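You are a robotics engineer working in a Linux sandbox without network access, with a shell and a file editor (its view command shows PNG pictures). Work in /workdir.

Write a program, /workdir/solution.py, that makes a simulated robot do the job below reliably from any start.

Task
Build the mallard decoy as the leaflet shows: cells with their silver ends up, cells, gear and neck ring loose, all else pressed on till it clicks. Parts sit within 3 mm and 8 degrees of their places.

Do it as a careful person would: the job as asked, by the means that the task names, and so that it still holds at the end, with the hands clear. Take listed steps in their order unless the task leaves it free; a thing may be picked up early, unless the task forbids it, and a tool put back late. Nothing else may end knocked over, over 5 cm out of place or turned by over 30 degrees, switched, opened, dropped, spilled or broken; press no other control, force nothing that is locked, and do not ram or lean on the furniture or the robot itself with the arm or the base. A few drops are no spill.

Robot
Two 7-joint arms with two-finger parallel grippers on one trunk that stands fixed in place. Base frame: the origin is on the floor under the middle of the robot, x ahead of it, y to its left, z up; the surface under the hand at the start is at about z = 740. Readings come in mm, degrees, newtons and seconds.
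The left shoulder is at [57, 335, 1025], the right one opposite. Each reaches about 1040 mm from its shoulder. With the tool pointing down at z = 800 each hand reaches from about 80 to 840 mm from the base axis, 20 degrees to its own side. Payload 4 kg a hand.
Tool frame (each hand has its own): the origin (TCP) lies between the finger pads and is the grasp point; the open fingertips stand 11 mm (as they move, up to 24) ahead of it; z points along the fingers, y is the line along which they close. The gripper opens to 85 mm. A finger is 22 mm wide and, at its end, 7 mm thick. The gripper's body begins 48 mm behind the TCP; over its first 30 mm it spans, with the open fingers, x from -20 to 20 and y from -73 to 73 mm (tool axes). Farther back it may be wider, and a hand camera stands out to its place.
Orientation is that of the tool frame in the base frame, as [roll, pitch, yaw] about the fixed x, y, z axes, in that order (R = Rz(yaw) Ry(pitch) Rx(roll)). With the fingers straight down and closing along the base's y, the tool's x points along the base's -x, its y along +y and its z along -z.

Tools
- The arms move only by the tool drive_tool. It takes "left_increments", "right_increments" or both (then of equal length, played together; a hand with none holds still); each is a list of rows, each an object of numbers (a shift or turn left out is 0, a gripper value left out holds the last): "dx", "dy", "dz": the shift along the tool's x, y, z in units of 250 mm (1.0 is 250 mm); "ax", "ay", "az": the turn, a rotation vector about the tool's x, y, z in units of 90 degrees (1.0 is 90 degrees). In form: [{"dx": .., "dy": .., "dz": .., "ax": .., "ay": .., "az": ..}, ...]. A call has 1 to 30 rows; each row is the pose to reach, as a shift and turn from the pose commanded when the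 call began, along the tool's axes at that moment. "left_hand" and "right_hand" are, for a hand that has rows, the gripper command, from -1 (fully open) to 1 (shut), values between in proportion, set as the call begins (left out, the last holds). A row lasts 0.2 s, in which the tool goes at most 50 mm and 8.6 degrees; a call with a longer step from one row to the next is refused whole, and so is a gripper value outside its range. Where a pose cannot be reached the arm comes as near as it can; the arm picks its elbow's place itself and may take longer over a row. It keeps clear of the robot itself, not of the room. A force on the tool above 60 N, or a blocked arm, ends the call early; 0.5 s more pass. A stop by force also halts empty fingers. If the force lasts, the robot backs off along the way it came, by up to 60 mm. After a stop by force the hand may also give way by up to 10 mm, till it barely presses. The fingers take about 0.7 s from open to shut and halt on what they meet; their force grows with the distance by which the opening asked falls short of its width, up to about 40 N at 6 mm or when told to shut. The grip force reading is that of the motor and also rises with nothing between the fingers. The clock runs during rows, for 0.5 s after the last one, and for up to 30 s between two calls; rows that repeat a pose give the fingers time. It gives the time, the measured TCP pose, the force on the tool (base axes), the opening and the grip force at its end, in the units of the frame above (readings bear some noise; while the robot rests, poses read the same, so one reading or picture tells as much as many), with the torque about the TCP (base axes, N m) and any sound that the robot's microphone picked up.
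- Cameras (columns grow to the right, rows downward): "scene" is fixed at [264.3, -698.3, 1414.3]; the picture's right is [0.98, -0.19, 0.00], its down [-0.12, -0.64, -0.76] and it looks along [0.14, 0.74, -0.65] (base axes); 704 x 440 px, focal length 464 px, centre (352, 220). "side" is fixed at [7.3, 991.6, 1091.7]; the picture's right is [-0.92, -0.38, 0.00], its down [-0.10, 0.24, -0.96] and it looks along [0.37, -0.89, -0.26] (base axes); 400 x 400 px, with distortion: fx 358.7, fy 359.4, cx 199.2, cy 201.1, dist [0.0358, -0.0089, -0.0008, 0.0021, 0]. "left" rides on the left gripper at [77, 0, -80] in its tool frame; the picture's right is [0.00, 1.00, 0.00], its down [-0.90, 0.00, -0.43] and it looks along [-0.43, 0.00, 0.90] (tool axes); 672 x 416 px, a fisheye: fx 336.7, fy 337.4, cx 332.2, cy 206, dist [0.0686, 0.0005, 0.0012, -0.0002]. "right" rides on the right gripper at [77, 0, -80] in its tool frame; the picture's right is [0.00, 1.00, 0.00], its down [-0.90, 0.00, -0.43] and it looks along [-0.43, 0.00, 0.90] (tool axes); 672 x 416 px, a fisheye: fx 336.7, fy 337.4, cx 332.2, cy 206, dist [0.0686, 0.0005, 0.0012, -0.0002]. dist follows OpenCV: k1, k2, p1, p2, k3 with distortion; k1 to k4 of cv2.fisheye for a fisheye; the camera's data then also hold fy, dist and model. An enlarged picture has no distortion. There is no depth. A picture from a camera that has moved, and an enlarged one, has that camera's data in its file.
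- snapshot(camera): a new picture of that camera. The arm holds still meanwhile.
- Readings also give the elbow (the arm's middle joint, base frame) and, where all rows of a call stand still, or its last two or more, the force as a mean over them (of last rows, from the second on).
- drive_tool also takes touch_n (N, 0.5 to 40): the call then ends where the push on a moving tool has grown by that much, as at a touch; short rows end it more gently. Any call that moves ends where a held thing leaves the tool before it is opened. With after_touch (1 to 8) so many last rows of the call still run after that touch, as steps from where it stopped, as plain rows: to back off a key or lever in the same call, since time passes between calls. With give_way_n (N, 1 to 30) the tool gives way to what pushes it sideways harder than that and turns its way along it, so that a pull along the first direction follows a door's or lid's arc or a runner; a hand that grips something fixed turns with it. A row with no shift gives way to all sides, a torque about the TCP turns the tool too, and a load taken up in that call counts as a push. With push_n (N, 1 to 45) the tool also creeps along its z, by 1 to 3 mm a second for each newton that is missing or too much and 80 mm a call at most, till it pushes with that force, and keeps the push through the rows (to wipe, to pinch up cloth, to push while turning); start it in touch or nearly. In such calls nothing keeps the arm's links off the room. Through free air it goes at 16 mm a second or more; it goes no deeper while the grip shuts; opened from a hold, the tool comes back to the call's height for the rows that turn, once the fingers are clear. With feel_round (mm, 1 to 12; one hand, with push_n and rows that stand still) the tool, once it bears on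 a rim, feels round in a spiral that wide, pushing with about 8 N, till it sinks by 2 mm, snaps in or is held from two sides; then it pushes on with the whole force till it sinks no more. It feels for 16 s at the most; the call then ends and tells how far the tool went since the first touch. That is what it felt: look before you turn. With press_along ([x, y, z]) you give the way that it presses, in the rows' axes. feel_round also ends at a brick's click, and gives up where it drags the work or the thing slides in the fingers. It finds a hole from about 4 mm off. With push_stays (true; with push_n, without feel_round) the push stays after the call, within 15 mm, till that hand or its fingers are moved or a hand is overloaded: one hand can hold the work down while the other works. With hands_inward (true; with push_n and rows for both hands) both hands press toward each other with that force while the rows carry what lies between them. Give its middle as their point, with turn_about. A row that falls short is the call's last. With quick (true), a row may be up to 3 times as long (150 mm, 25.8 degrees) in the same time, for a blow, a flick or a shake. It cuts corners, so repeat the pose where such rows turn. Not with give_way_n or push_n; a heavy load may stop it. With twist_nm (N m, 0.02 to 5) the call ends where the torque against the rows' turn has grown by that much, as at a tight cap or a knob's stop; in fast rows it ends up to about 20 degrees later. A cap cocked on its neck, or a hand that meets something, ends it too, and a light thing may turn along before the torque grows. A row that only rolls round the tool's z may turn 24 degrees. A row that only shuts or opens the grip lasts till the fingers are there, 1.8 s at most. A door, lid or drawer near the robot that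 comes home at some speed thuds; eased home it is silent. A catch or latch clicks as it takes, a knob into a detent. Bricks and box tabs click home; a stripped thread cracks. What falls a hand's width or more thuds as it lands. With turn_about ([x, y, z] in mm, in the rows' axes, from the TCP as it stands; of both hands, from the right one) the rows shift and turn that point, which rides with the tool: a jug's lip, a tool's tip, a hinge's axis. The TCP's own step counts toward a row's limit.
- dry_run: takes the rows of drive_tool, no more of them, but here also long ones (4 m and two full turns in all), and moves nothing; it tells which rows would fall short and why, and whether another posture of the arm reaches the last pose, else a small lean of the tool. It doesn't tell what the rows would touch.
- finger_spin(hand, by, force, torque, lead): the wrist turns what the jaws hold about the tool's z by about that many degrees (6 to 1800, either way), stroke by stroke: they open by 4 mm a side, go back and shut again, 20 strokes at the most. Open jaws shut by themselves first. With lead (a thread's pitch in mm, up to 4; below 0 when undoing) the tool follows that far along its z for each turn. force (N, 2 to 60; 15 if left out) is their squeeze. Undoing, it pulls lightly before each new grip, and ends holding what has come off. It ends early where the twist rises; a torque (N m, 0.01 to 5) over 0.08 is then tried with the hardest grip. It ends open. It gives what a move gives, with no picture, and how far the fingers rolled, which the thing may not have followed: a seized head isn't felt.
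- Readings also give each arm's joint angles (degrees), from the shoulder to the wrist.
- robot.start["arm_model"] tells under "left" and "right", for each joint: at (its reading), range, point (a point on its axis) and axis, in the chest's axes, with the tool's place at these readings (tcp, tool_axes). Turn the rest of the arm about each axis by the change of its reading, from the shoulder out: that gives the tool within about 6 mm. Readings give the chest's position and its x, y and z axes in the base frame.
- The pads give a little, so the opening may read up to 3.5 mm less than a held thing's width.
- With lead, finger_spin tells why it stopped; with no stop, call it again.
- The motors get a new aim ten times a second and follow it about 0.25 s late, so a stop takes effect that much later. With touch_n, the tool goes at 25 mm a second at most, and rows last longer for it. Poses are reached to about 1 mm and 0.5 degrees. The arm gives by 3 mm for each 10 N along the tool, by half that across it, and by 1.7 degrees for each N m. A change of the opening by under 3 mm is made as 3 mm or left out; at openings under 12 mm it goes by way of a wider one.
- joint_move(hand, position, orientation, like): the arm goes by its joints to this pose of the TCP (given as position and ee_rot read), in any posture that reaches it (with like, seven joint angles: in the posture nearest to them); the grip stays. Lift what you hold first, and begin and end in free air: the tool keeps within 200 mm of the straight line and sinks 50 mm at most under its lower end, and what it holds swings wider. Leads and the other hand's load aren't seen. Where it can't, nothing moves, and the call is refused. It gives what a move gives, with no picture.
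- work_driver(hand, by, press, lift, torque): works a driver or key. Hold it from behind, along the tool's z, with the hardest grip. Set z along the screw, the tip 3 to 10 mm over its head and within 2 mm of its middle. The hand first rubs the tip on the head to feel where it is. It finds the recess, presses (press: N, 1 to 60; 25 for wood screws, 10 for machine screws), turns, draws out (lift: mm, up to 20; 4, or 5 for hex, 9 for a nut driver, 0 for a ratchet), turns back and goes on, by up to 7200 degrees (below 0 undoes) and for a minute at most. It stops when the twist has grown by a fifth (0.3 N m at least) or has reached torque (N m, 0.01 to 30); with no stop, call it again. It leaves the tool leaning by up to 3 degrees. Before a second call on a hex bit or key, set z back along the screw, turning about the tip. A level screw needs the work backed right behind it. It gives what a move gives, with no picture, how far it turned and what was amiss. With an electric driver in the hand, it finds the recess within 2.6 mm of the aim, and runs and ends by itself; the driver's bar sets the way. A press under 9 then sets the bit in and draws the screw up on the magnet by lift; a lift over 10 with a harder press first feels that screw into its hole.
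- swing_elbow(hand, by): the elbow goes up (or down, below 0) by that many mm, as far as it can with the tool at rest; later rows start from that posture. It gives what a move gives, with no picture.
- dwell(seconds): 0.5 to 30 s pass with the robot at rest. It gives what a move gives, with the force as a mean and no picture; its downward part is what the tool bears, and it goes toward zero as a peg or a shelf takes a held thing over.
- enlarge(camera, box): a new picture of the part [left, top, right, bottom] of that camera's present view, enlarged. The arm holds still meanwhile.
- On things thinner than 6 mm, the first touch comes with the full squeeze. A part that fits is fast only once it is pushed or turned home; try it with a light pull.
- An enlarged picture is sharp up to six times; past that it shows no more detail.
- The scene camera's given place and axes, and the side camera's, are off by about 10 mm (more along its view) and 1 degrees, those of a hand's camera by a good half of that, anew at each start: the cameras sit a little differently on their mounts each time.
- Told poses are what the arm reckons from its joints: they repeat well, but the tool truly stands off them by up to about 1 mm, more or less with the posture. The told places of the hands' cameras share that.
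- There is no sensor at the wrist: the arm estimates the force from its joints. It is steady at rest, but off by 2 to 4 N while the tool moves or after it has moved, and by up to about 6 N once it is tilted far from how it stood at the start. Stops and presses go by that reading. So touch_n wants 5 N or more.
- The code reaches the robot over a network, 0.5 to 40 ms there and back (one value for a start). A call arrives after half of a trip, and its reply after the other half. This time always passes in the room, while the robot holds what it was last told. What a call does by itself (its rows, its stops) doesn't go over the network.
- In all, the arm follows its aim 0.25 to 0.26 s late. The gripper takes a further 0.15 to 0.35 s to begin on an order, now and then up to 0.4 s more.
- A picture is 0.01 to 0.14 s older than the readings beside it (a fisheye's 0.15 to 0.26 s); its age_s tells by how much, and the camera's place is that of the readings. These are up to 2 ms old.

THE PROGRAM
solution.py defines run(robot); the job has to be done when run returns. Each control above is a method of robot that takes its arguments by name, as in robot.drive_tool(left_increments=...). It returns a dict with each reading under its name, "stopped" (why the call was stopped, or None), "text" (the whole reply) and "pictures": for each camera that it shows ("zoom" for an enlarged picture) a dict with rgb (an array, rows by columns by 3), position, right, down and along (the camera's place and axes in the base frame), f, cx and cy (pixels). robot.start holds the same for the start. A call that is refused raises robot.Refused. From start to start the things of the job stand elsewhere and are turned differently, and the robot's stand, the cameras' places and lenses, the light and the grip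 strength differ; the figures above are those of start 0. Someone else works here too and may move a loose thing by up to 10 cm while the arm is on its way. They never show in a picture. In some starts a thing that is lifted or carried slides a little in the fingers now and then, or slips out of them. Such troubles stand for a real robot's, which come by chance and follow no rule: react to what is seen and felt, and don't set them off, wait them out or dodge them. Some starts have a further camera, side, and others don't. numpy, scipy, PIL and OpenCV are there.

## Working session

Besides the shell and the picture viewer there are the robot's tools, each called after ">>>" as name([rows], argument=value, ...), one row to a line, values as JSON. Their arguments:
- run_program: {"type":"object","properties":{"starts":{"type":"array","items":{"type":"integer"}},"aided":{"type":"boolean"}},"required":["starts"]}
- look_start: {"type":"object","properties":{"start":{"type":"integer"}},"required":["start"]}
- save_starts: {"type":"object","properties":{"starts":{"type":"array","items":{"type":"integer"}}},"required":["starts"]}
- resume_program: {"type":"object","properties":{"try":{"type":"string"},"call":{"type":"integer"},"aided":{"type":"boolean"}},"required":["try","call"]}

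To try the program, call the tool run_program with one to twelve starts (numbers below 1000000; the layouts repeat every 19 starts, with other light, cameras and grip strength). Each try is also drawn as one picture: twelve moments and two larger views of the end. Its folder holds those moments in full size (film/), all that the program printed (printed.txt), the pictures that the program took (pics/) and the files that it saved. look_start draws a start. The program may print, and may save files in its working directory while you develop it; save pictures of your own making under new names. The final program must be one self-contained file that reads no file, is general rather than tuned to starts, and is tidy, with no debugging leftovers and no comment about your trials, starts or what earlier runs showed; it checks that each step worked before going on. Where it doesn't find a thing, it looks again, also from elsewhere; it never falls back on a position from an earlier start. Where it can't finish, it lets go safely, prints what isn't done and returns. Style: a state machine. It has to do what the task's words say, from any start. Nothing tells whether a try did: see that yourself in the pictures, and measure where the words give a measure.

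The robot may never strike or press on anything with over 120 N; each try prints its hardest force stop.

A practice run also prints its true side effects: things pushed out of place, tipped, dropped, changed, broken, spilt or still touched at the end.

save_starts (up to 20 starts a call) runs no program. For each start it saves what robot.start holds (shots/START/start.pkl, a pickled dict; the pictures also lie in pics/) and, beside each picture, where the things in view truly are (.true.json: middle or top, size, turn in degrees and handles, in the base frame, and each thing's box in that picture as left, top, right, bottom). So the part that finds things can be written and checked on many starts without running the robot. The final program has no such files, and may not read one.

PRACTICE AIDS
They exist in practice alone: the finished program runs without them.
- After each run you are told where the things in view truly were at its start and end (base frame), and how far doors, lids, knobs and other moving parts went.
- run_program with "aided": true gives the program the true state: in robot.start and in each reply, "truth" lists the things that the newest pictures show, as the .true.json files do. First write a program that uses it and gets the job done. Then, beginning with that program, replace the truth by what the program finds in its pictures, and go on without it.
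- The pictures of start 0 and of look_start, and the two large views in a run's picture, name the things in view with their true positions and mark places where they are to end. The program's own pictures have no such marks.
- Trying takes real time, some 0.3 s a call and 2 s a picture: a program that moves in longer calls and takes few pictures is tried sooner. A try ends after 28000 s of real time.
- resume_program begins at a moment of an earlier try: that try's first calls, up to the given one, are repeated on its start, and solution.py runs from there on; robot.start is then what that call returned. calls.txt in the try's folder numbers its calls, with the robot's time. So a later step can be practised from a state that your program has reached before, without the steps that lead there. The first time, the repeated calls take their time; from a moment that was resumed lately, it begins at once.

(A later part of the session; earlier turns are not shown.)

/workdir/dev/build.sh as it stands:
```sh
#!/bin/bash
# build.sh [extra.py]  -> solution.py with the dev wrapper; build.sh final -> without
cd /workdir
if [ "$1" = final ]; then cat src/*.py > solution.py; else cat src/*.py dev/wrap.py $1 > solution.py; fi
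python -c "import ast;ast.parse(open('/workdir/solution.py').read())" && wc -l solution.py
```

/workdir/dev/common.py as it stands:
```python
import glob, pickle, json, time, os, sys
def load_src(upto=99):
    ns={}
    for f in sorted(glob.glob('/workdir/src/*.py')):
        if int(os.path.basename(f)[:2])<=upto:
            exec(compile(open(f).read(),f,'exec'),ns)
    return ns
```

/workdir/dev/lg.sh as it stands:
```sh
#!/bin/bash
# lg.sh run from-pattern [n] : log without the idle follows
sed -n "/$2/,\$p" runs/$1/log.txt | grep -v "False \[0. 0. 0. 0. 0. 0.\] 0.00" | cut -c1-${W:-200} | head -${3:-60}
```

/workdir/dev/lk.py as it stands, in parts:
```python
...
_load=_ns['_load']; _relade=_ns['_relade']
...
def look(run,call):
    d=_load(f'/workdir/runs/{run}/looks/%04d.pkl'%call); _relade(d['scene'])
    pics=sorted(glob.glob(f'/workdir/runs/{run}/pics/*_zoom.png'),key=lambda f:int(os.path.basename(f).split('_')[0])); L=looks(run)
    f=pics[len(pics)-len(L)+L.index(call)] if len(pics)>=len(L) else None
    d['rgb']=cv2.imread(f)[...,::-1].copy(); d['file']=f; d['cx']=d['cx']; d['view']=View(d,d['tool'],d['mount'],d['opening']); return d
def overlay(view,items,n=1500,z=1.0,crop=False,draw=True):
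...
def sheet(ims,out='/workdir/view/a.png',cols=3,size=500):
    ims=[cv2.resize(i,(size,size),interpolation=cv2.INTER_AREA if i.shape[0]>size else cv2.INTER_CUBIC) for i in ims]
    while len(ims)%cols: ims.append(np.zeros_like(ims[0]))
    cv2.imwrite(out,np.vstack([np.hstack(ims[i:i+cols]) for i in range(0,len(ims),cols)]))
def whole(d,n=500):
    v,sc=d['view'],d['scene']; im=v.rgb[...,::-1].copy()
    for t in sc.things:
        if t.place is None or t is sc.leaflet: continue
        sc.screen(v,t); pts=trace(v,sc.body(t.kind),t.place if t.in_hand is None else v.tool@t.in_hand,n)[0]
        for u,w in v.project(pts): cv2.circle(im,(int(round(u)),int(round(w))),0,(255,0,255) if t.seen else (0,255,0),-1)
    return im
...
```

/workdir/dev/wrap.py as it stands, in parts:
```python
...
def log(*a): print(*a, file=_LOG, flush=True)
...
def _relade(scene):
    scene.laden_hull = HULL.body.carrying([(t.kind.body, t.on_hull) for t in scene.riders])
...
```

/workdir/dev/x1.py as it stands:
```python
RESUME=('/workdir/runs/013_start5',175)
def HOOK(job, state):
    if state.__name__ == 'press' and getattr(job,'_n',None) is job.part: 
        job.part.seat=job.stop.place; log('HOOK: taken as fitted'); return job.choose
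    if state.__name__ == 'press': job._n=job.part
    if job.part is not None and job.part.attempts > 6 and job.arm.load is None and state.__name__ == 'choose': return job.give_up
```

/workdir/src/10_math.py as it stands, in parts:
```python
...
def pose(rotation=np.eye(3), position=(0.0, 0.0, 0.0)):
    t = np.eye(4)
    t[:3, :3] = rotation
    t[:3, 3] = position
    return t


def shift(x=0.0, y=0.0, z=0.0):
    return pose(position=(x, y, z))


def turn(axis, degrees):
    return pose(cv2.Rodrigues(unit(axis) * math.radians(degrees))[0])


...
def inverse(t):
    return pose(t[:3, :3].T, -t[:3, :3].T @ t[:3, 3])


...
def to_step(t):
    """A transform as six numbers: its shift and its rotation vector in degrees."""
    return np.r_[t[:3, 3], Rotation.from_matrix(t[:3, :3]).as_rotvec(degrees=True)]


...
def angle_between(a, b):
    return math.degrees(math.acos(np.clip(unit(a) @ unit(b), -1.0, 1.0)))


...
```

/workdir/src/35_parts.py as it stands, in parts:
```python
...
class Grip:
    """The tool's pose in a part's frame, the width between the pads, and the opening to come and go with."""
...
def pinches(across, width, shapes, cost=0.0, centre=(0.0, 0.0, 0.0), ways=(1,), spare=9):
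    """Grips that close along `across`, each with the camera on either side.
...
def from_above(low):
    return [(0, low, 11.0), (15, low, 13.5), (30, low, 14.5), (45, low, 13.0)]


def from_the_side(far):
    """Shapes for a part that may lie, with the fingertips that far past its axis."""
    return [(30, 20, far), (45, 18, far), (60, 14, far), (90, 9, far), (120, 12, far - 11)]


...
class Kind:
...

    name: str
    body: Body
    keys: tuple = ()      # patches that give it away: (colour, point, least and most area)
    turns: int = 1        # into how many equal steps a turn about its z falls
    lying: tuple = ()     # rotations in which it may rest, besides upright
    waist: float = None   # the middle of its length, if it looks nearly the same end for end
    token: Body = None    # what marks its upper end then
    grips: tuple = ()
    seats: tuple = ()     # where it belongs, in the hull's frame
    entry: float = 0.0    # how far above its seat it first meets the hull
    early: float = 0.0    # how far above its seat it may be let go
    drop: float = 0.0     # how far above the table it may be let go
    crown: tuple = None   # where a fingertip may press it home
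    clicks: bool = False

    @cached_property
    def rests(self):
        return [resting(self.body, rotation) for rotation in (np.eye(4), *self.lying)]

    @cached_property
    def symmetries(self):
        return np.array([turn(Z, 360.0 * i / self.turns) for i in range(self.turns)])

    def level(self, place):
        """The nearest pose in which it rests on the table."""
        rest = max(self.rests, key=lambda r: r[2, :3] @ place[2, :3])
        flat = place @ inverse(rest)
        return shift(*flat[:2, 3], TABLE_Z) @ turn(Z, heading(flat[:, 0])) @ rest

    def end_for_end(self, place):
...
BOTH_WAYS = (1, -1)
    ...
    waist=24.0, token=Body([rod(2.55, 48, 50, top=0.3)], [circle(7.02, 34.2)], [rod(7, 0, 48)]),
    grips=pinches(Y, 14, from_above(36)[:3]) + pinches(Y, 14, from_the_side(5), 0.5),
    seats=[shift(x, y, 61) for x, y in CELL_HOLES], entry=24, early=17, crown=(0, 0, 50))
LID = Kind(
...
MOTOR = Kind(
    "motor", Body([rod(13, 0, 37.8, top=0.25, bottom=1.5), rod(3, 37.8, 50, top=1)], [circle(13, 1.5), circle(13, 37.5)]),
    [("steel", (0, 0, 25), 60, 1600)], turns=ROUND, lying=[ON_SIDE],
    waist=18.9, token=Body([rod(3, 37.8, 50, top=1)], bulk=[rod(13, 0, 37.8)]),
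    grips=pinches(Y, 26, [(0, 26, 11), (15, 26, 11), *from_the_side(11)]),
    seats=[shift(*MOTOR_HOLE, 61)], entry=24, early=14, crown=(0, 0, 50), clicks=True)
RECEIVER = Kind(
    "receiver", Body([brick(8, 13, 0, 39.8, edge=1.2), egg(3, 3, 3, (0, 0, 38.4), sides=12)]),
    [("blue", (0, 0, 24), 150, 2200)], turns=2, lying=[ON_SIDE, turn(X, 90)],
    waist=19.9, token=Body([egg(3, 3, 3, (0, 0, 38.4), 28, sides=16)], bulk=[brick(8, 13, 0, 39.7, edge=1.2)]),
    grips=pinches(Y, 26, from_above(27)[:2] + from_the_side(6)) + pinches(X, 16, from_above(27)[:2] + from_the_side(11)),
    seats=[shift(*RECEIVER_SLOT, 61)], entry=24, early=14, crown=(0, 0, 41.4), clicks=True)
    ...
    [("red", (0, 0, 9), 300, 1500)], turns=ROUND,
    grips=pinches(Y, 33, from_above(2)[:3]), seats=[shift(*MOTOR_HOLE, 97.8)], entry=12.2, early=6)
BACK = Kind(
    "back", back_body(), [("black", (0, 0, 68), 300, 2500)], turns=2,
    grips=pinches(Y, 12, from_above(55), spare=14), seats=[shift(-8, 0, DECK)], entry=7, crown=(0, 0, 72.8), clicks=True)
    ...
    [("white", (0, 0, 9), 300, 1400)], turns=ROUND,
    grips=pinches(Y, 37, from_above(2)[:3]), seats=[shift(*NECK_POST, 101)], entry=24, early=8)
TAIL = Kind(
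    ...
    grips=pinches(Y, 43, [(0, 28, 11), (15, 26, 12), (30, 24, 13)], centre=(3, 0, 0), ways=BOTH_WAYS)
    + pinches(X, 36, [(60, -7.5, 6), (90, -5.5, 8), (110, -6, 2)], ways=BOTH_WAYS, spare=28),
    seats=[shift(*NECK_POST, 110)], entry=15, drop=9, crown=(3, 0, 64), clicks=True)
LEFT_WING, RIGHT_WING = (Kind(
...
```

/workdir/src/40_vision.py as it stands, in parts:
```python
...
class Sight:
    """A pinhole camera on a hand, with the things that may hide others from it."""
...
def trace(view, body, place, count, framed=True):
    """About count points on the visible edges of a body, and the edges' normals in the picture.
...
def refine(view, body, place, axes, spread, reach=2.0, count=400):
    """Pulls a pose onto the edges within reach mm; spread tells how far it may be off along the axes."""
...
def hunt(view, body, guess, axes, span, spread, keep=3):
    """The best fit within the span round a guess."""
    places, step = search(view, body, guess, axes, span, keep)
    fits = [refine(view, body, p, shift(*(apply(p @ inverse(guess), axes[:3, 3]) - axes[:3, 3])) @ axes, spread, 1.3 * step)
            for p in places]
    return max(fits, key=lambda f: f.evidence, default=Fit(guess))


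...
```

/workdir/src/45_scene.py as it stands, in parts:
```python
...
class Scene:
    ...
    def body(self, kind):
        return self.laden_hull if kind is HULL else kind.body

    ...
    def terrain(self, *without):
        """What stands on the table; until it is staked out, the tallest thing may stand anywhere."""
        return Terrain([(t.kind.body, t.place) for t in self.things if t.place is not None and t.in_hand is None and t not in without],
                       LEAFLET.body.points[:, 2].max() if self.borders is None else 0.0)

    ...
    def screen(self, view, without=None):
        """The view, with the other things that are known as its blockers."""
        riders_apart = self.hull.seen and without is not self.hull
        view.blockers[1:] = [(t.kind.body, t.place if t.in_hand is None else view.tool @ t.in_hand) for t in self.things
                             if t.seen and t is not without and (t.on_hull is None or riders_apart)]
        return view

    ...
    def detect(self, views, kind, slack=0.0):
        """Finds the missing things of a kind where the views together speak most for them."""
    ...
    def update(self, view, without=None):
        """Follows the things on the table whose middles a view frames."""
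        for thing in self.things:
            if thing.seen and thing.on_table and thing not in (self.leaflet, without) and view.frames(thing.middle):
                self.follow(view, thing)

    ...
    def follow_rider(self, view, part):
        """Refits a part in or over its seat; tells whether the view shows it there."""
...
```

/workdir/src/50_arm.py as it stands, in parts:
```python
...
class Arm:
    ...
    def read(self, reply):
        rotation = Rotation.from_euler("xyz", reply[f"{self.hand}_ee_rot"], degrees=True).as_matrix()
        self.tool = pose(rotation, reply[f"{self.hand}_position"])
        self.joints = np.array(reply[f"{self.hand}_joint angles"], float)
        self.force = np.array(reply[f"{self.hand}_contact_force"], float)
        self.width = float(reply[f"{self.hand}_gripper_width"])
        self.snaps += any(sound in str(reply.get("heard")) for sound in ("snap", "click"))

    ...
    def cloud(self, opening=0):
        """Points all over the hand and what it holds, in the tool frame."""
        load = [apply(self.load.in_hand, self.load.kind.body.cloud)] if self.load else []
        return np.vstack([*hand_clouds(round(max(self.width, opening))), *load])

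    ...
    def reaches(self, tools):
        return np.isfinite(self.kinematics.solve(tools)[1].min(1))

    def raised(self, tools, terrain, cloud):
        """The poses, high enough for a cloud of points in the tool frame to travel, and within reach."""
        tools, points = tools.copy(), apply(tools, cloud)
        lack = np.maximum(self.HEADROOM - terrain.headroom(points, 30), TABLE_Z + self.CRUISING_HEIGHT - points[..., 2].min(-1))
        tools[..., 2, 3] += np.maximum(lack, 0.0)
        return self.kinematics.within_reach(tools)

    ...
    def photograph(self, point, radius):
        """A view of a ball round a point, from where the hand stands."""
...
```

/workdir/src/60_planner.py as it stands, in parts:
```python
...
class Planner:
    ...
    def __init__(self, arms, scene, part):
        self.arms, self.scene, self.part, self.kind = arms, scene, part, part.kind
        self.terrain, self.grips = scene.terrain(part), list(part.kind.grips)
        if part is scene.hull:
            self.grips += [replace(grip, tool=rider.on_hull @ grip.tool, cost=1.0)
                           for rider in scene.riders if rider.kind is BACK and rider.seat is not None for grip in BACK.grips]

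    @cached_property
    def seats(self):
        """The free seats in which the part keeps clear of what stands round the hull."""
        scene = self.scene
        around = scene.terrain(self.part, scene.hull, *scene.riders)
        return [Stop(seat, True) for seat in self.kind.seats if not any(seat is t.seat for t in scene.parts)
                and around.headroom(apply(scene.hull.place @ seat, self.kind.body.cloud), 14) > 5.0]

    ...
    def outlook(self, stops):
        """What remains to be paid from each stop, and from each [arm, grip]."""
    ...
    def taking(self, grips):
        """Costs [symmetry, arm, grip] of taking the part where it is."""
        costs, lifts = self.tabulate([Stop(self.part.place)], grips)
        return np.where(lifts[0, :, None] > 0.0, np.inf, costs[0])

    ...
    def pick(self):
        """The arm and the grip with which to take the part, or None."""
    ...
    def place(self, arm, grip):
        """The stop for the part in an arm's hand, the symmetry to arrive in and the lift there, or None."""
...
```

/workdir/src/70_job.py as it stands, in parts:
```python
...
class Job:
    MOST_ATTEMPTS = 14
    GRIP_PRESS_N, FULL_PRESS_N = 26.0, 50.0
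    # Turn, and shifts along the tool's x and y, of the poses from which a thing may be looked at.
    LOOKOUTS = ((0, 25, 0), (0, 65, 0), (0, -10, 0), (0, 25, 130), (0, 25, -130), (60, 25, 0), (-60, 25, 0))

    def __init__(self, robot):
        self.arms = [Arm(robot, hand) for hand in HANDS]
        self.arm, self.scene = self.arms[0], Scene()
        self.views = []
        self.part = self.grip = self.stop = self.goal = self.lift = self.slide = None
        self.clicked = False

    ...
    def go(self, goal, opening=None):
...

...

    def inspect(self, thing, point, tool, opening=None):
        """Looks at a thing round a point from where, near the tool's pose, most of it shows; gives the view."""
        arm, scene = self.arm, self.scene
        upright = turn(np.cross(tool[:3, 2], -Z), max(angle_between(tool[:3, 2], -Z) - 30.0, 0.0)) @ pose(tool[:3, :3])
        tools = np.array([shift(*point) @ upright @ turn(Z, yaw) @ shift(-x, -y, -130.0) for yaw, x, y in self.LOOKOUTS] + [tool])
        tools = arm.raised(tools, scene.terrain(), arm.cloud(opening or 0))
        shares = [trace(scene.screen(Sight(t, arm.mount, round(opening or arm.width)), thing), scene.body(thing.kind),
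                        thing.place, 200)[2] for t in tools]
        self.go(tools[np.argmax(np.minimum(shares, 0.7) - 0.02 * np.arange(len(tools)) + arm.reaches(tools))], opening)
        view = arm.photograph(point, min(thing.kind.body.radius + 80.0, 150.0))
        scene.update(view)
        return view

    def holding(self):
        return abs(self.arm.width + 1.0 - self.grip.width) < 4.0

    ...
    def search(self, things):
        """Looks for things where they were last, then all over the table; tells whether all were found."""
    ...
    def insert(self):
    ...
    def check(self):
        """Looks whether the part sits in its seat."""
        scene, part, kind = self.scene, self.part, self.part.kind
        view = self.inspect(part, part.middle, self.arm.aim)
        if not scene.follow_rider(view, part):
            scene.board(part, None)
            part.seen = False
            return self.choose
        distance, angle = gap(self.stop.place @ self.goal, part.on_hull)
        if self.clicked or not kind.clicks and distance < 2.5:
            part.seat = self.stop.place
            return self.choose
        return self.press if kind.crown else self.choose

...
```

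```bash
cd /workdir && W=170 dev/lg.sh 014_start5 "resumed" 260 | grep -v "follow \(back\|gear\|hull\|drilled\|neck\|motor\|head\|tail\|left\|right\)"
```

```text
resumed 0175_004_choose.pkl
CHOOSE cell lid call 175 clock 264 real 19 cpu 0 
APPROACH receiver call 175 clock 264 real 20 cpu 1 left w26 lean 0
   176 d l n24  [734.3 267.8 899.7] F [-1.8 -0.6 -0.2] w 35.2  
   177 d l n3  [741.5 288.  896. ] F [-1.4 -1.5 -1.6] w 35.2  
   179 look r105 [748.85 311.77 765.04]
     follow receiver True [-0.39  0.04  0.47  0.01 -0.    0.1 ] 0.86/1.00/139 0.40/1.00/12 0.00/0.00/0
GRASP receiver call 179 clock 273 real 26 cpu 1 
   180 d l n2  [748.2 312.3 842.8] F [-1.1 -0.3 -0.2] w 35.2  
   181 d l n12 T [748.7 312.  787.9] F [-2.3 -0.9 -1.2] w 35.2  
   183 look r50 [748.42 311.82 765.51]
     follow receiver True [-0.07 -0.6  -0.99 -0.01  0.   -0.11] 0.86/1.00/139 0.61/1.00/14 0.00/0.00/0
   184 d l n5 T [748.5 311.1 764.5] F [-1.6 -1.9 -1.3] w 35.2  
   185 d l n1  [748.5 311.2 764.6] F [-1.6 -1.8 -1.2] w 26.0  
   186 d l n4  [748.6 311.1 788.4] F [-1.  -0.6 -1.4] w 26.0  
CARRY receiver call 186 clock 283 real 34 cpu 2 
SET_DOWN receiver call 186 clock 283 real 35 cpu 2 lift 0.0
   187 d l n18  [409.4  -0.2 844.6] F [-2.5  0.6 -2.9] w 26.0  
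   188 d l n11 T [409.2   0.2 790. ] F [-2.5 -0.9 -1. ] w 26.0  
     felt: height 24.5 off [-0.46 -0.39]
   190 look r55 [409.56  -0.42 772.48]
     follow_load receiver True [-0.03 -0.39  0.    0.03 -0.57  0.06] 0.86/0.63/89 0.85/0.63/90 0.76/0.60/88
   191 d l n3  [409.1   0.1 776.8] F [-1.8 -0.9  0.4] w 26.0  
   192 d l n5 T [409.2  -0.8 764.8] F [-1.3 -1.2  2.1] w 26.0  
     felt: height -0.9 off [-0.07 -1.34]
   193 d l n1  [409.3   0.3 763.8] F [-1.6 -0.8 -0.3] w 34.8  
   194 d l n4  [409.2   0.9 789.9] F [-1.8 -1.2 -1.8] w 34.8  
CHOOSE receiver call 194 clock 296 real 49 cpu 2 
   195 d l n17  [ 380.9  499.  1090.2] F [-0.5 -0.3 -2.2] w 34.8  
APPROACH receiver call 195 clock 302 real 53 cpu 3 right w26 lean 60
   196 d r n16  [466.4 -97.5 863.7] F [-0.4 -0.6  0.1] w 34.8  
   198 look r105 [422.55 -21.73 763.24]
     follow receiver True [-0.53 -1.17  0.38  0.    0.   -0.04] 0.90/1.00/145 0.76/1.00/12 0.00/0.00/0
GRASP receiver call 198 clock 307 real 57 cpu 3 
   199 d r n5  [435.7 -46.  841.7] F [-0.6 -0.8 -0.2] w 34.8  
   200 d r n13 T [435.7 -45.9 779.3] F [-0.6  0.1  0.4] w 34.8  
   202 look r50 [421.99 -22.91 763.62]
     follow receiver True [-0.37  0.76 -0.99  0.    0.    0.15] 0.87/1.00/140 0.70/1.00/14 0.00/0.00/0
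   203 d r n7 T [421.8 -22.  762.6] F [-0.5 -0.7  0.3] w 34.8  
   204 d r n1  [421.9 -22.1 762.7] F [-0.6 -0.6  0.4] w 26.0  
   205 d r n4  [421.6 -22.  788.4] F [-1.2 -0.6 -0.3] w 26.0  
CARRY receiver call 205 clock 318 real 65 cpu 4 
   206 d r n14  [526.3 140.5 949.6] F [-0.3 -1.1  0. ] w 26.0  
   208 look r150 [556.83 110.45 824.84]
     follow_load receiver True [ 0.16  0.27 -0.19 -0.21  0.27 -0.19] 0.79/0.60/86 0.79/0.60/85 0.79/0.60/86
INSERT receiver call 208 clock 324 real 71 cpu 4 lift 4.5
   209 d r n2  [544.8 122.  908.9] F [ 0.3 -0.7 -0.5] w 26.0  
   210 d r n6 T [544.8 122.1 879.1] F [ 0.2 -0.3  0.5] w 26.0  
     felt: height 32.6 off [-0.38  0.41]
   212 look r65 [556.21 111.09 824.74]
     follow_load receiver True [ 0.06 -0.02 -0.04  0.03  0.19 -0.4 ] 0.80/0.61/86 0.79/0.60/87 0.80/0.60/85
     follow_hull hull True [ 0.21 -0.24 -0.1  -0.03 -0.02 -0.06] 0.75/0.65/1205
   213 d r n2  [544.5 122.2 875.4] F [-0.4 -0.3  0.5] w 26.0  
   214 d r n8 T [545.1 121.6 851.9] F [ 0.3 -0.2  0.6] w 26.0  
     felt: height 5.6 off [-0.19  0.05]
RELEASE receiver call 214 clock 332 real 81 cpu 4 
   215 d r n1  [545.  121.5 851.8] F [0.1 0.  0.7] w 34.8  
   216 d r n3  [537.6 128.9 870.2] F [-0.4 -0.5 -0.7] w 34.8  
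CHECK receiver call 216 clock 335 real 83 cpu 5 
   217 d r n3  [549.6 116.4 967.3] F [ 0.7 -1.  -0.5] w 34.8  
   219 look r105 [556.43 110.92 821.3 ]
     follow tin False [0. 0. 0. 0. 0. 0.] 0.88/0.18/49
     follow_rider receiver True [ 0.03  0.08 -0.22  0.04  1.99  0.59] 0.88/0.57/74 0.88/0.57/75 0.87/0.57/74 0.89/0.57/74
PRESS receiver call 219 clock 337 real 86 cpu 5 
   220 d r n20  [ 380.  -500.6 1089.7] F [ 0.4 -0.5  0.8] w 34.8  
   221 d l n21  [558.  108.7 912. ] F [-1.7 -0.8 -1.1] w 0.0  
   222 d l n7 T [557.  109.3 877.8] F [-0.9 -1.3  0.9] w 0.0  
   223 d l n12 T [558.1 109.1 866.6] F [-0.3 -0.4  0.8] w 0.0 stopped in row 6 (left hand): the force on the tool changed by as much as was asked; the c 
   224 d l n2  [558.1 109.  866.5] F [-1.9  0.7  6.5] w 0.0  
   225 d l n2  [557.8 108.9 866.4] F [-2.4  1.4 13.1] w 0.0  
   226 d l n2  [557.7 109.  866.3] F [-2.8  0.8 19.1] w 0.0  
   227 d l n2  [557.8 109.  866.2] F [-4.2  1.7 25.7] w 0.0  
   228 d l n2  [557.6 108.8 866.1] F [-4.3  1.6 31.3] w 0.0  
   229 d l n2  [557.  108.8 865. ] F [-4.2  1.1 36.2] w 0.0  ['heard: snap']
   230 d l n3  [557.5 109.5 865.4] F [-0.3 -0.2  0.2] w 0.0  
     pressed None 
   231 d l n2  [557.3 110.  884.9] F [-0.2 -0.5 -0.1] w 0.0  
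CHECK receiver call 231 clock 359 real 109 cpu 5 
   232 d l n3  [619.6 126.6 950.7] F [-1.7 -1.3 -1.1] w 0.0  
   234 look r105 [556.84 110.51 821.26]
     follow_rider receiver False [ 0.03  0.08 -0.22  0.04  1.99  0.59] 0.77/1.00/90 0.75/1.00/92 0.76/1.00/93 0.00/0.00/0
CHOOSE receiver call 234 clock 361 real 112 cpu 5 
   235 d l n19  [ 513.4  129.7 1059.3] F [-1.2  0.5 -0.6] w 0.0  
   237 look r300 [557.25 109.89 740.  ]
   238 d l n6  [ 291.   157.9 1059.6] F [-1.1  0.1  0.1] w 0.0  
   240 look r300 [330. 130. 740.]
   241 d l n8  [ 285.7  430.  1059.9] F [ 1.3  0.1 -1.3] w 0.0  
   243 look r300 [330. 450. 740.]
   244 d l n7  [ 553.1  439.2 1059.5] F [-2.6 -0.3 -1.6] w 0.0  
   246 look r300 [600. 450. 740.]
   247 d l n7  [ 554.6  145.9 1058.9] F [-1.  -0.4 -0.7] w 0.0  
   249 look r300 [600. 130. 740.]
   250 d l n9  [ 772.4  395.1 1059.4] F [ 0.6 -0.7  0.6] w 0.0  
   252 look r300 [820. 400. 740.]
   253 d l n10  [ 379.8  499.4 1090.1] F [-2.4  0.1 -0.9] w 0.0  
   254 d r n9  [ 290.5 -159.3 1060. ] F [ 0.8 -0.5  1.1] w 34.8  
   256 look r300 [ 330. -130.  740.]
   257 d r n8  [ 285.1 -431.2 1059.5] F [0.9 0.  0.5] w 34.8  
   259 look r300 [ 330. -450.  740.]
   260 d r n7  [ 551.5 -440.5 1060.7] F [-0.3 -1.  -0.5] w 34.8  
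   262 look r300 [ 600. -450.  740.]
   263 d r n8  [ 554.1 -147.8 1060.8] F [ 0.4 -0.5 -0.1] w 34.8  
   265 look r300 [ 600. -130.  740.]
   266 d r n8  [ 771.7 -395.4 1061.5] F [ 0.1 -1.1 -0.6] w 34.8  
   268 look r300 [ 820. -400.  740.]
     follow tin True [-0.25 -0.14  0.38 -0.01  0.01  0.92] 0.85/1.00/251
     follow tin True [-0.06  0.15  0.33  0.02 -0.    0.02] 0.79/1.00/246
   269 d r n10  [ 379.8 -499.4 1090.5] F [-1.  -0.6  0. ] w 34.8  
   270 d l n15  [ 577.2  152.8 1059.5] F [ 0.9  0.8 -0.6] w 0.0  
   272 look r300 [557.25 109.89 740.  ]
   273 d l n6  [ 358.9  168.8 1059.7] F [-1.  -0.5 -0.2] w 0.0  
   275 look r300 [330. 130. 740.]
   276 d l n9  [ 310.6  494.  1060.4] F [-0.6 -1.   0.8] w 0.0  
   278 look r300 [330. 450. 740.]
   279 d l n7  [ 590.8  496.4 1060.4] F [-0.9  0.9 -1.1] w 0.0  
   281 look r300 [600. 450. 740.]
   282 d l n8  [ 617.4  175.2 1059.9] F [-1.1  1.3 -1. ] w 0.0  
   284 look r300 [600. 130. 740.]
   285 d l n7  [ 697.5  438.  1065.6] F [-1.1 -0.7  0. ] w 0.0  
   287 look r300 [820. 400. 740.]
   288 d l n12  [ 379.9  499.6 1089.7] F [-1.3 -0.1  1.2] w 0.0  
   289 d r n11  [ 301.   -90.9 1060. ] F [-0.3 -0.9 -0.6] w 34.8  
   291 look r300 [ 330. -130.  740.]
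   292 d r n8  [ 348.9 -406.1 1059.8] F [-0.8 -1.  -0.2] w 34.8  
   294 look r300 [ 330. -450.  740.]
   295 d r n7  [ 611.1 -403.6 1060.5] F [-1.2 -1.5 -0.1] w 34.8  
   297 look r300 [ 600. -450.  740.]
     follow tin True [ 2.33 -0.56 -0.05  0.01 -0.01 -2.53] 0.74/0.55/161
     follow tin False [0. 0. 0. 0. 0. 0.] 0.79/0.48/145
   298 d r n8  [ 582.6  -85.2 1059.9] F [-1.  -1.5  0.4] w 34.8  
   300 look r300 [ 600. -130.  740.]
   301 d r n7  [ 705.5 -341.5 1066.7] F [-0.7 -1.5 -0.2] w 34.8  
   303 look r300 [ 820. -400.  740.]
     follow tin True [-1.04 -0.04 -0.26  0.   -0.    0.51] 0.80/1.00/265
     follow tin True [ 1.05 -0.56 -0.16 -0.01  0.   -0.36] 0.81/1.00/260
   304 d r n14  [ 379.3 -500.6 1089.5] F [ 0.3 -0.7 -0.2] w 34.8  
   305 d l n12  [ 538.5   65.4 1060.1] F [-1.  -0.5 -0.8] w 0.0  
   307 look r300 [557.25 109.89 740.  ]
   308 d l n6  [ 302.    90.4 1059.6] F [-0.2 -0.2 -1.8] w 0.0  
   310 look r300 [330. 130. 740.]
   311 d l n8  [ 350.1  406.2 1059.9] F [-2.3 -0.3 -1. ] w 0.0  
   313 look r300 [330. 450. 740.]
   314 d l n7  [ 611.4  401.6 1059.6] F [-0.7  0.3 -0.5] w 0.0  
   316 look r300 [600. 450. 740.]
   317 d l n8  [ 583.5   83.4 1059.4] F [-0.5 -0.8 -0.8] w 0.0  
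   319 look r300 [600. 130. 740.]
   320 d l n7  [ 706.9  339.5 1066.1] F [-1.1 -1.4 -1.1] w 0.0  
   322 look r300 [820. 400. 740.]
   323 d l n13  [ 380.6  498.9 1090.2] F [-2.1  0.1 -0.7] w 0.0  
   324 d r n16  [ 357.8 -169.5 1059.6] F [-0.6 -1.2  0.5] w 34.8  
   326 look r300 [ 330. -130.  740.]
   327 d r n9  [ 309.6 -495.2 1059.4] F [ 0.8 -0.2 -0.3] w 34.8  
   329 look r300 [ 330. -450.  740.]
```

```bash
cd /workdir && cat > dev/t12.py <<'E'
import sys; sys.path.insert(0,'/workdir/dev')
from lk import *
d=look('014_start5',234); v,sc=d['view'],d['scene']; part=[p for p in sc.parts if p.kind is RECEIVER][0]
sc.screen(v,part); half=part.kind.entry/2
guess=sc.hull.place@part.on_hull; guess[2,3]+=part.kind.seats[0][2,3]+half-part.on_hull[2,3]
pl,step=search(v,part.kind.body,guess,guess,(0,0,half+3,0,0,8))
for p in pl: print(to_step(inverse(sc.hull.place)@p))
fit=hunt(v,part.kind.body,guess,guess,(0,0,half+3,0,0,8),sc.IN_SEAT); print(to_step(inverse(sc.hull.place)@fit.place),fit.support)
f=refine(v,part.kind.body,fit.place,fit.place,sc.IN_SEAT,1.0,700); print(f.support, v.camera[:3,3], part.middle)
sheet([overlay(v,[(part.kind.body,fit.place)],z=1), whole(look('014_start5',219))],cols=2,size=672)
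E
python dev/t12.py
```

```text
[  49.5    -0.09   58.01    3.11   -0.06 -179.38]
[ 49.5   -0.09  58.01  -3.05  -0.07 175.77]
[  49.47   -0.09   58.89    3.03   -0.18 -174.58]
[  50.     -0.08   46.41    4.42    0.26 -179.4 ] 0.764564170107389
0.0 [ 551.61  108.94 1025.72] [556.84 110.51 821.26]
```

View /workdir/view/a.png

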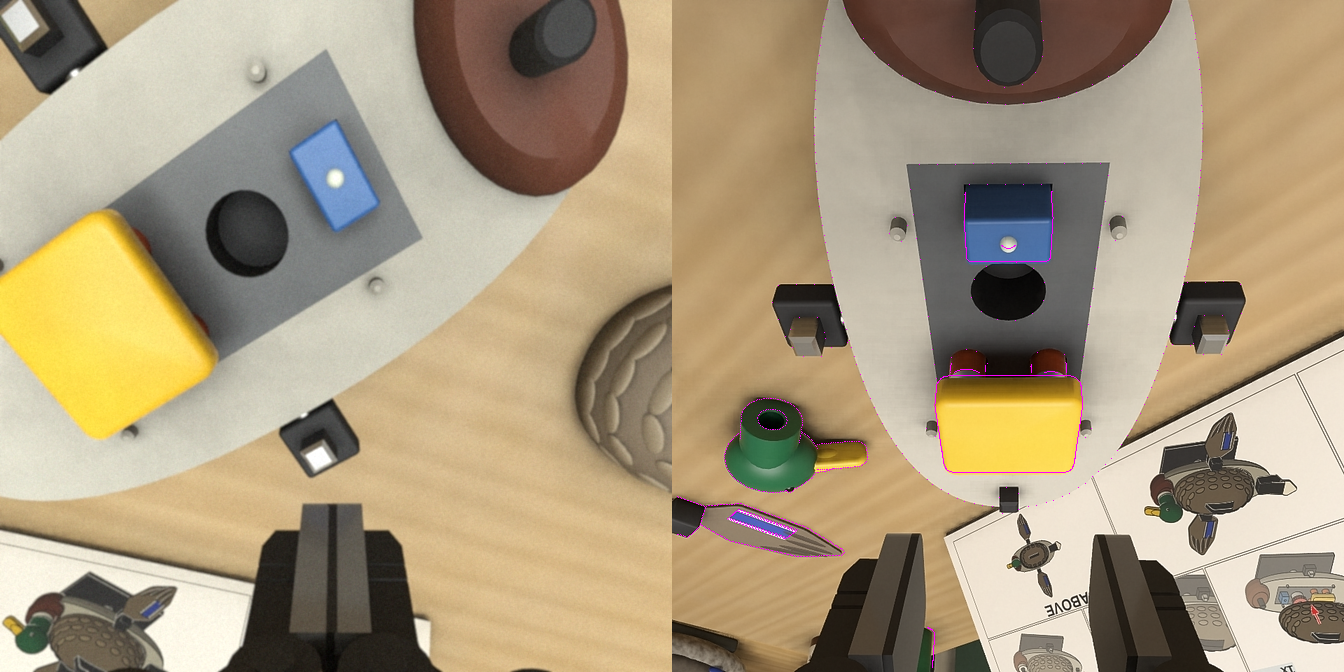

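```bash
cd /workdir && python - <<'E'
p='src/70_job.py'; s=open(p).read()
s=s.replace('''    LOOKOUTS = ((0, 25, 0), (0, 65, 0), (0, -10, 0), (0, 25, 130), (0, 25, -130), (60, 25, 0), (-60, 25, 0))''',
'''    LOOKOUTS = ((0, 25, 0), (0, 65, 0), (0, -20, 0), (0, 25, 130), (0, 25, -130), (60, 25, 0), (-60, 25, 0))''')
old=s[s.index('    def inspect('):s.index('    def holding(')]
new='''    def lookouts(self, thing, point, tool, opening=None):
        """Poses near the tool's from which to look at a thing round a point, the best first."""
        arm, scene = self.arm, self.scene
        upright = turn(np.cross(tool[:3, 2], -Z), max(angle_between(tool[:3, 2], -Z) - 30.0, 0.0)) @ pose(tool[:3, :3])
        tools = np.array([shift(*point) @ upright @ turn(Z, yaw) @ shift(-x, -y, -130.0) for yaw, x, y in self.LOOKOUTS] + [tool])
        tools = arm.raised(tools, scene.terrain(), arm.cloud(opening or 0))
        sights = [scene.screen(Sight(t, arm.mount, round(opening or arm.width)), thing) for t in tools]
        shares = np.array([trace(sight, scene.body(thing.kind), thing.place, 200)[2] for sight in sights])
        slants = np.array([angle_between(sight.camera[:3, 3] - point, Z) for sight in sights])
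        merits = np.minimum(shares, 0.7) if thing.on_table else np.minimum(shares, 0.4) + np.minimum(slants, 24.0) / 40.0
        return tools[np.argsort(0.02 * np.arange(len(tools)) - merits - arm.reaches(tools))]

    def look(self, thing, point, tool, opening=None):
        """Goes to a lookout and follows all that it shows on the table; gives the view."""
        self.go(tool, opening)
        view = self.arm.photograph(point, min(thing.kind.body.radius + 80.0, 150.0))
        self.scene.update(view)
        return view

    def inspect(self, thing, point, tool, opening=None):
        return self.look(thing, point, self.lookouts(thing, point, tool, opening)[0], opening)

'''
s=s.replace(old,new)
s=s.replace('''        view = self.inspect(part, part.middle, self.arm.aim)
        if not scene.follow_rider(view, part):
''','''        views = (self.look(part, part.middle, tool) for tool in self.lookouts(part, part.middle, self.arm.aim)[:3])
        if not any(scene.follow_rider(view, part) for view in views):
''')
open(p,'w').write(s)
E
ls runs/014_start5/states | grep 0231; sed -i "s#RESUME=.*#RESUME=('/workdir/runs/014_start5',231)#" dev/x1.py; dev/build.sh dev/x1.py
cat > dev/lg.sh <<'E'
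#!/bin/bash
# lg.sh run from-pattern [n] : log without the idle follows; V=1 keeps the follows of things on the table
sed -n "/$2/,\$p" runs/$1/log.txt | grep -v "False \[0. 0. 0. 0. 0. 0.\] 0.00" | { if [ -z "$V" ]; then grep -v "^     follow [a-z ]* True \[ *-\?[01]\.[0-9]* *-\?[01]\.[0-9]* " | grep -v "^     follow [a-z ]* False"; else cat; fi; } | sed 's/stopped in row \([0-9]*\) ([a-z ]*): the force on the tool changed.*/TOUCH \1/; s/  */ /g' | cut -c1-${W:-170} | head -${3:-60}
E
```

```text
0231_014_check.pkl
1864 solution.py
```

>>> resume_program(try="014_start5", call=231, aided=true)

```text
start 5: the program ran to its end; ended at 385 s after 16 calls; force stops 0; side effects: none; picture: runs/015_start5/film.png
truly, at the start (base frame, mm): decoy hull middle [590.0, 77.0, 802.0], turned 136.0 degrees; orange cell middle [438.0, 293.0, 765.0], turned -115.0 degrees; orange cell middle [480.0, 322.0, 765.0], turned -94.0 degrees; orange cell middle [338.0, 433.0, 765.0], turned 81.0 degrees; orange cell middle [422.0, 408.0, 765.0], turned 139.0 degrees; red drive gear middle [394.0, 127.0, 744.0], turned -107.0 degrees; white neck ring middle [465.0, -243.0, 744.0], turned 165.0 degrees; yellow cell lid middle [586.0, 509.0, 746.0], turned 4.0 degrees; wing motor middle [327.0, 346.0, 753.0], turned 81.0 degrees; blue receiver middle [748.0, 311.0, 748.0], turned -108.0 degrees; decoy back middle [605.0, 340.0, 776.0], turned -90.0 degrees; green drake head middle [620.0, -149.0, 757.0], turned 25.0 degrees; decoy tail middle [505.0, -413.0, 755.0], turned -14.0 degrees; left decoy wing middle [667.0, -302.0, 750.0], turned -89.0 degrees; right decoy wing middle [443.0, -158.0, 750.0], turned -82.0 degrees; drilled block middle [385.0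, 290.0, 751.0], turned -90.0 degrees
truly, at the end (base frame, mm): decoy hull middle [590.0, 77.0, 802.0], turned 136.0 degrees; orange cell middle [614.0, 33.0, 826.0], turned 153.0 degrees; orange cell middle [617.0, 73.0, 826.0], turned 125.0 degrees; orange cell middle [594.0, 51.0, 826.0], turned 118.0 degrees; red drive gear middle [394.0, 127.0, 744.0], turned -107.0 degrees; white neck ring middle [465.0, -243.0, 744.0], turned 165.0 degrees; yellow cell lid middle [615.0, 53.0, 849.0], turned 136.0 degrees; wing motor middle [335.0, 317.0, 753.0], turned 178.0 degrees; blue receiver middle [556.0, 110.0, 821.0], turned 136.0 degrees; decoy back middle [605.0, 340.0, 776.0], turned -90.0 degrees; green drake head middle [620.0, -149.0, 757.0], turned 25.0 degrees; decoy tail middle [505.0, -413.0, 755.0], turned -14.0 degrees; left decoy wing middle [667.0, -302.0, 750.0], turned -89.0 degrees; right decoy wing middle [443.0, -158.0, 750.0], turned -82.0 degrees; drilled block middle [385.0, 290.0, 751.0], turned -90.0 degrees
Not done: motor, gear, back, neck ring, tail, head, left wing, right wing
done 6 attempts [1, 1, 1, 1, 1, 2, 3, 0, 0, 0, 0, 0, 0, 0] clock 385 real 112 cpu 5
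```

```bash
cd /workdir && dev/lg.sh 015_start5 "resumed" 100; python dev/lk.py 015_start5 $(ls runs/015_start5/looks | sed 's/.pkl//; s/^0*//')
```

```text
resumed 0231_014_check.pkl
CHECK receiver call 231 clock 359 real 85 cpu 0 
 232 d l n2 [537.2 105.5 951.3] F [-0.6 0. -0.6] w 0.0 
 234 look r105 [556.84 110.51 821.26]
 follow_rider receiver True [-0.36 0.14 -1.38 -0.92 0.92 -0.74] 0.81/0.50/58 0.80/0.50/58 0.80/0.50/58 0.80/0.50/58
CHOOSE receiver call 234 clock 361 real 89 cpu 1 
APPROACH motor call 234 clock 361 real 90 cpu 1 left w26 lean 30
 235 d l n24 [377.9 365.4 892.3] F [-0.3 -0.4 -0.8] w 34.8 
 236 d l n8 [335.3 400.2 893. ] F [-0.1 0.6 1.3] w 34.8 
 238 look r108 [328.76 357.35 767.72]
GRASP motor call 238 clock 371 real 98 cpu 2 
 239 d l n2 [331. 372.9 845.1] F [0.8 1.4 0.5] w 34.8 
 240 d l n10 T [331. 372.6 796. ] F [-0.7 0.8 0.8] w 34.8 
 242 look r53 [328.41 356.26 766.8 ]
CHOOSE motor call 242 clock 375 real 104 cpu 3 
 243 d l n13 [ 278.3 343.5 1059.9] F [-0.1 -0.3 -0.9] w 34.8 
 245 look r300 [326.93 346.12 740. ]
GIVE_UP motor call 245 clock 381 real 110 cpu 5 
FINISH motor call 245 clock 381 real 110 cpu 5 
 246 d l n5 [ 379.6 500.1 1089.3] F [-2. -1.5 -1.6] w 34.8 
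 247 d r n1 [ 379.7 -500.5 1089.6] F [-0.5 -1.7 0.3] w 34.8 
```

View /workdir/view/a.png

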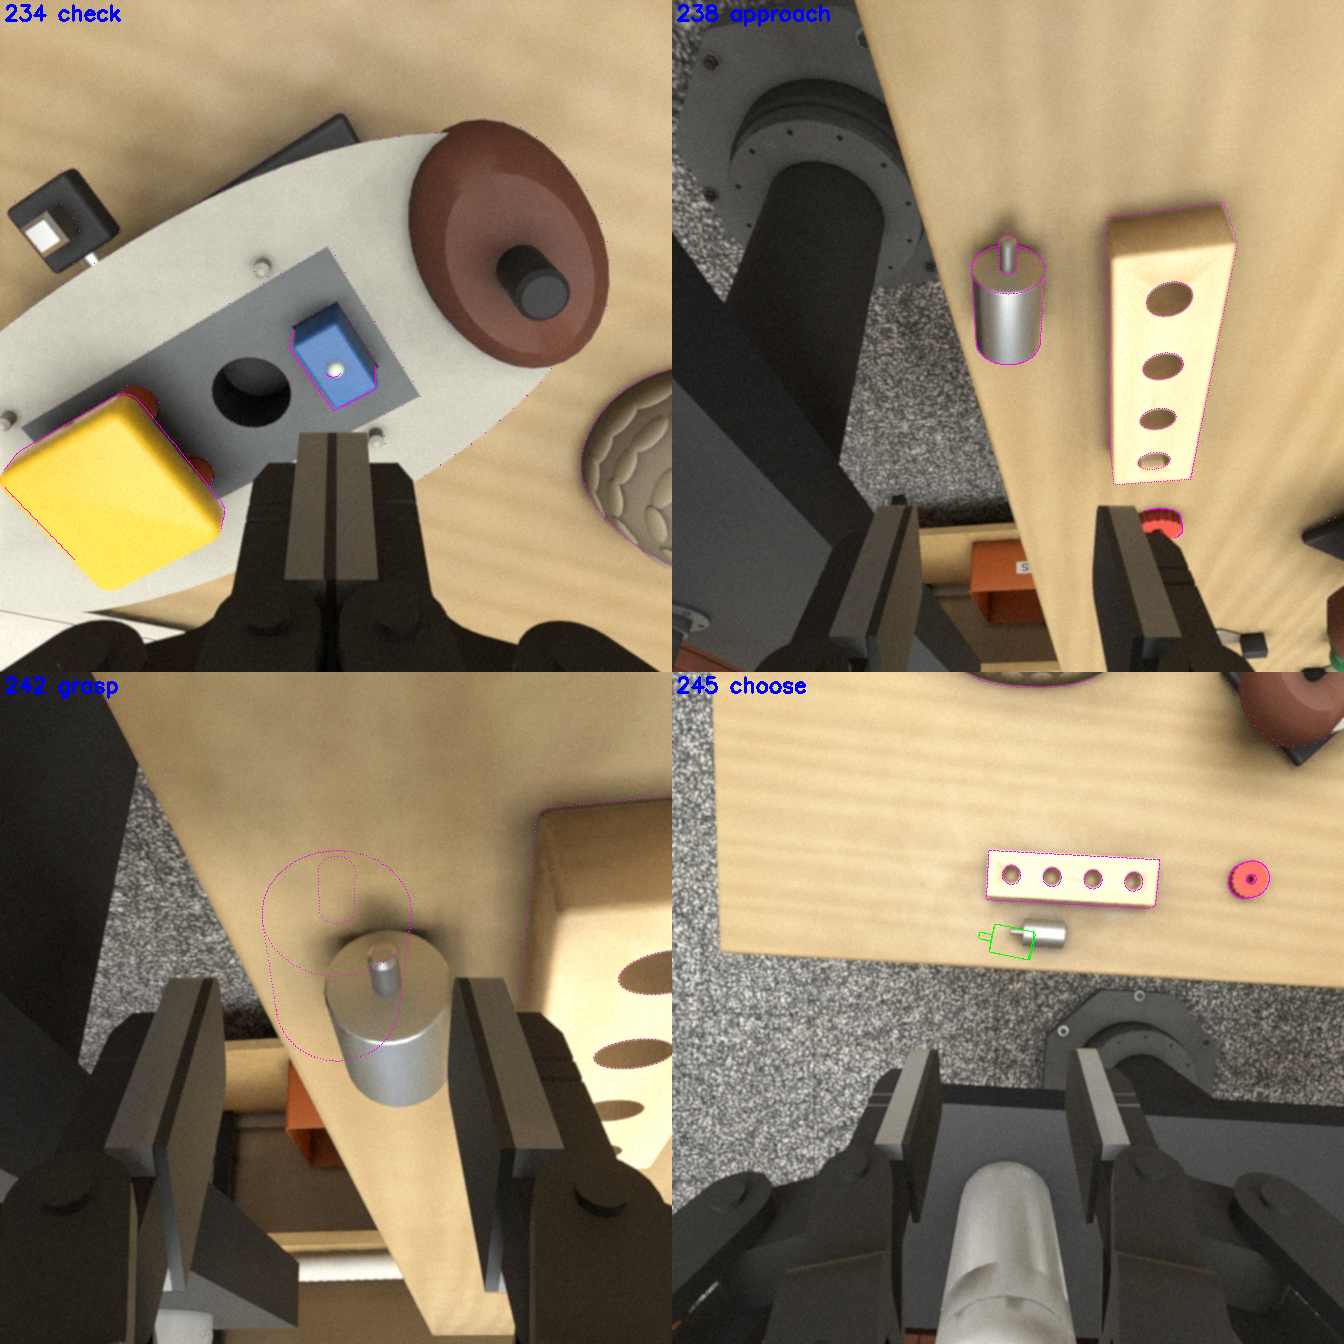

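```bash
cd /workdir && python - <<'E'
p='src/35_parts.py'; s=open(p).read()
s=s.replace('''    grips: tuple = ()
''','''    grips: tuple = ()
    play: float = 5.0     # how much less deep than that a grip still holds
''')
s=s.replace('''pinches(Y, 14, from_the_side(5), 0.5),
''','''pinches(Y, 14, from_the_side(5), 0.5), play=2.0,
''')
s=s.replace('''*from_the_side(11)]),
''','''*from_the_side(11)]), play=7.0,
''')
s=s.replace('''    grips=pinches(Y, 33, from_above(2)[:3]), seats''','''    grips=pinches(Y, 33, from_above(2)[:3]), play=2.5,
    seats''')
s=s.replace('''    grips=pinches(Y, 37, from_above(2)[:3]), seats''','''    grips=pinches(Y, 37, from_above(2)[:3]), play=2.5,
    seats''')
s=s.replace('''ways=BOTH_WAYS, spare=28),
''','''ways=BOTH_WAYS, spare=28), play=3.0,
''')
s=s.replace('''    def level(self, place):''','''    @cached_property
    def cramped_grips(self):
        """Grips for when something stands close by."""
        return [Grip(grip.tool @ shift(z=-back), grip.width, grip.width + 5, grip.cost + 1.0 + back / self.play)
                for grip in self.grips for back in (0.0, self.play)]

    def level(self, place):''')
open(p,'w').write(s)
p='src/60_planner.py'; s=open(p).read()
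s=s.replace('''for grip in BACK.grips]
''','''for grip in BACK.grips]
        if not np.isfinite(self.taking(self.grips).min()):
            self.grips += part.kind.cramped_grips
''')
open(p,'w').write(s)
E
ls runs/015_start5/states; sed -i "s#RESUME=.*#RESUME=('/workdir/runs/015_start5',242)#" dev/x1.py; dev/build.sh dev/x1.py
```

```text
0231_001_check.pkl
0234_002_choose.pkl
0234_003_approach.pkl
0238_004_grasp.pkl
0242_005_choose.pkl
0245_006_give_up.pkl
0245_007_finish.pkl
1875 solution.py
```

>>> resume_program(try="015_start5", call=242, aided=true)

```text
start 5: the program ran to its end; ended at 384 s after 5 calls; force stops 0; side effects: none; picture: runs/016_start5/film.png
truly, at the start (base frame, mm): decoy hull middle [590.0, 77.0, 802.0], turned 136.0 degrees; orange cell middle [438.0, 293.0, 765.0], turned -115.0 degrees; orange cell middle [480.0, 322.0, 765.0], turned -94.0 degrees; orange cell middle [338.0, 433.0, 765.0], turned 81.0 degrees; orange cell middle [422.0, 408.0, 765.0], turned 139.0 degrees; red drive gear middle [394.0, 127.0, 744.0], turned -107.0 degrees; white neck ring middle [465.0, -243.0, 744.0], turned 165.0 degrees; yellow cell lid middle [586.0, 509.0, 746.0], turned 4.0 degrees; wing motor middle [327.0, 346.0, 753.0], turned 81.0 degrees; blue receiver middle [748.0, 311.0, 748.0], turned -108.0 degrees; decoy back middle [605.0, 340.0, 776.0], turned -90.0 degrees; green drake head middle [620.0, -149.0, 757.0], turned 25.0 degrees; decoy tail middle [505.0, -413.0, 755.0], turned -14.0 degrees; left decoy wing middle [667.0, -302.0, 750.0], turned -89.0 degrees; right decoy wing middle [443.0, -158.0, 750.0], turned -82.0 degrees; drilled block middle [385.0, 290.0, 751.0], turned -90.0 degrees
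truly, at the end (base frame, mm): decoy hull middle [590.0, 77.0, 802.0], turned 136.0 degrees; orange cell middle [614.0, 33.0, 826.0], turned 153.0 degrees; orange cell middle [617.0, 73.0, 826.0], turned 125.0 degrees; orange cell middle [594.0, 51.0, 826.0], turned 118.0 degrees; red drive gear middle [394.0, 127.0, 744.0], turned -107.0 degrees; white neck ring middle [465.0, -243.0, 744.0], turned 165.0 degrees; yellow cell lid middle [615.0, 53.0, 849.0], turned 136.0 degrees; wing motor middle [335.0, 317.0, 753.0], turned 178.0 degrees; blue receiver middle [556.0, 110.0, 821.0], turned 136.0 degrees; decoy back middle [605.0, 340.0, 776.0], turned -90.0 degrees; green drake head middle [620.0, -149.0, 757.0], turned 25.0 degrees; decoy tail middle [505.0, -413.0, 755.0], turned -14.0 degrees; left decoy wing middle [667.0, -302.0, 750.0], turned -89.0 degrees; right decoy wing middle [443.0, -158.0, 750.0], turned -82.0 degrees; drilled block middle [385.0, 290.0, 751.0], turned -90.0 degrees
Not done: motor, gear, back, neck ring, tail, head, left wing, right wing
done 6 attempts [1, 1, 1, 1, 1, 2, 3, 0, 0, 0, 0, 0, 0, 0] clock 384 real 22 cpu 3
```

```bash
cd /workdir && V=1 dev/lg.sh 016_start5 "resumed" 100; cat > dev/t12.py <<'E'
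import sys; sys.path.insert(0,'/workdir/dev')
from lk import *
d=look('016_start5',245); v,sc=d['view'],d['scene']; part=[p for p in sc.parts if p.kind is MOTOR][0]
sc.update(v); sc.detect([v],MOTOR); print(part.seen,to_step(part.place),part.conviction)
job,_=_load(sorted(glob.glob('runs/016_start5/states/*give_up*'))[0]); _relade(job.scene)
part=job.part; print(part.kind.name,to_step(part.place),part.seen)
P=Planner(job.arms,job.scene,part); print(len(P.grips)); print(P.taking(P.grips).min((0,1))); print(P.outlook(P.seats)[1]); print(P.pick())
E
python dev/t12.py
```

```text
resumed 0242_005_choose.pkl
CHOOSE motor call 242 clock 375 real 13 cpu 0 
 243 d l n13 [ 278.3 343. 1060.2] F [-1. -0.5 -0.1] w 34.8 
 245 look r300 [326.93 346.12 740. ]
 follow gear True [ 0.27 1.07 0.41 0.01 0.01 -0.08] 0.81/1.00/141
 follow drilled block True [ 1.13 0.36 -0.17 -0.02 -0.03 0.16] 0.72/1.00/604
GIVE_UP motor call 245 clock 380 real 19 cpu 3 
FINISH motor call 245 clock 380 real 19 cpu 3 
 246 d l n5 [ 380.4 500.4 1090.1] F [-1.7 -0.7 -0.9] w 34.8 
 247 d r n1 [ 379.8 -500.5 1089.5] F [ 1. -0.9 0.7] w 34.8 
True [335.6  292.51 753.17 -68.94  69.5   68.94] 14.378420234812058Traceback (most recent call last):
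  File "/workdir/dev/t12.py", line 5, in <module>
    job,_=_load(sorted(glob.glob('runs/016_start5/states/*give_up*'))[0]); _relade(job.scene)
          ^^^^^
NameError: name '_load' is not defined. Did you mean: 'float'?
```

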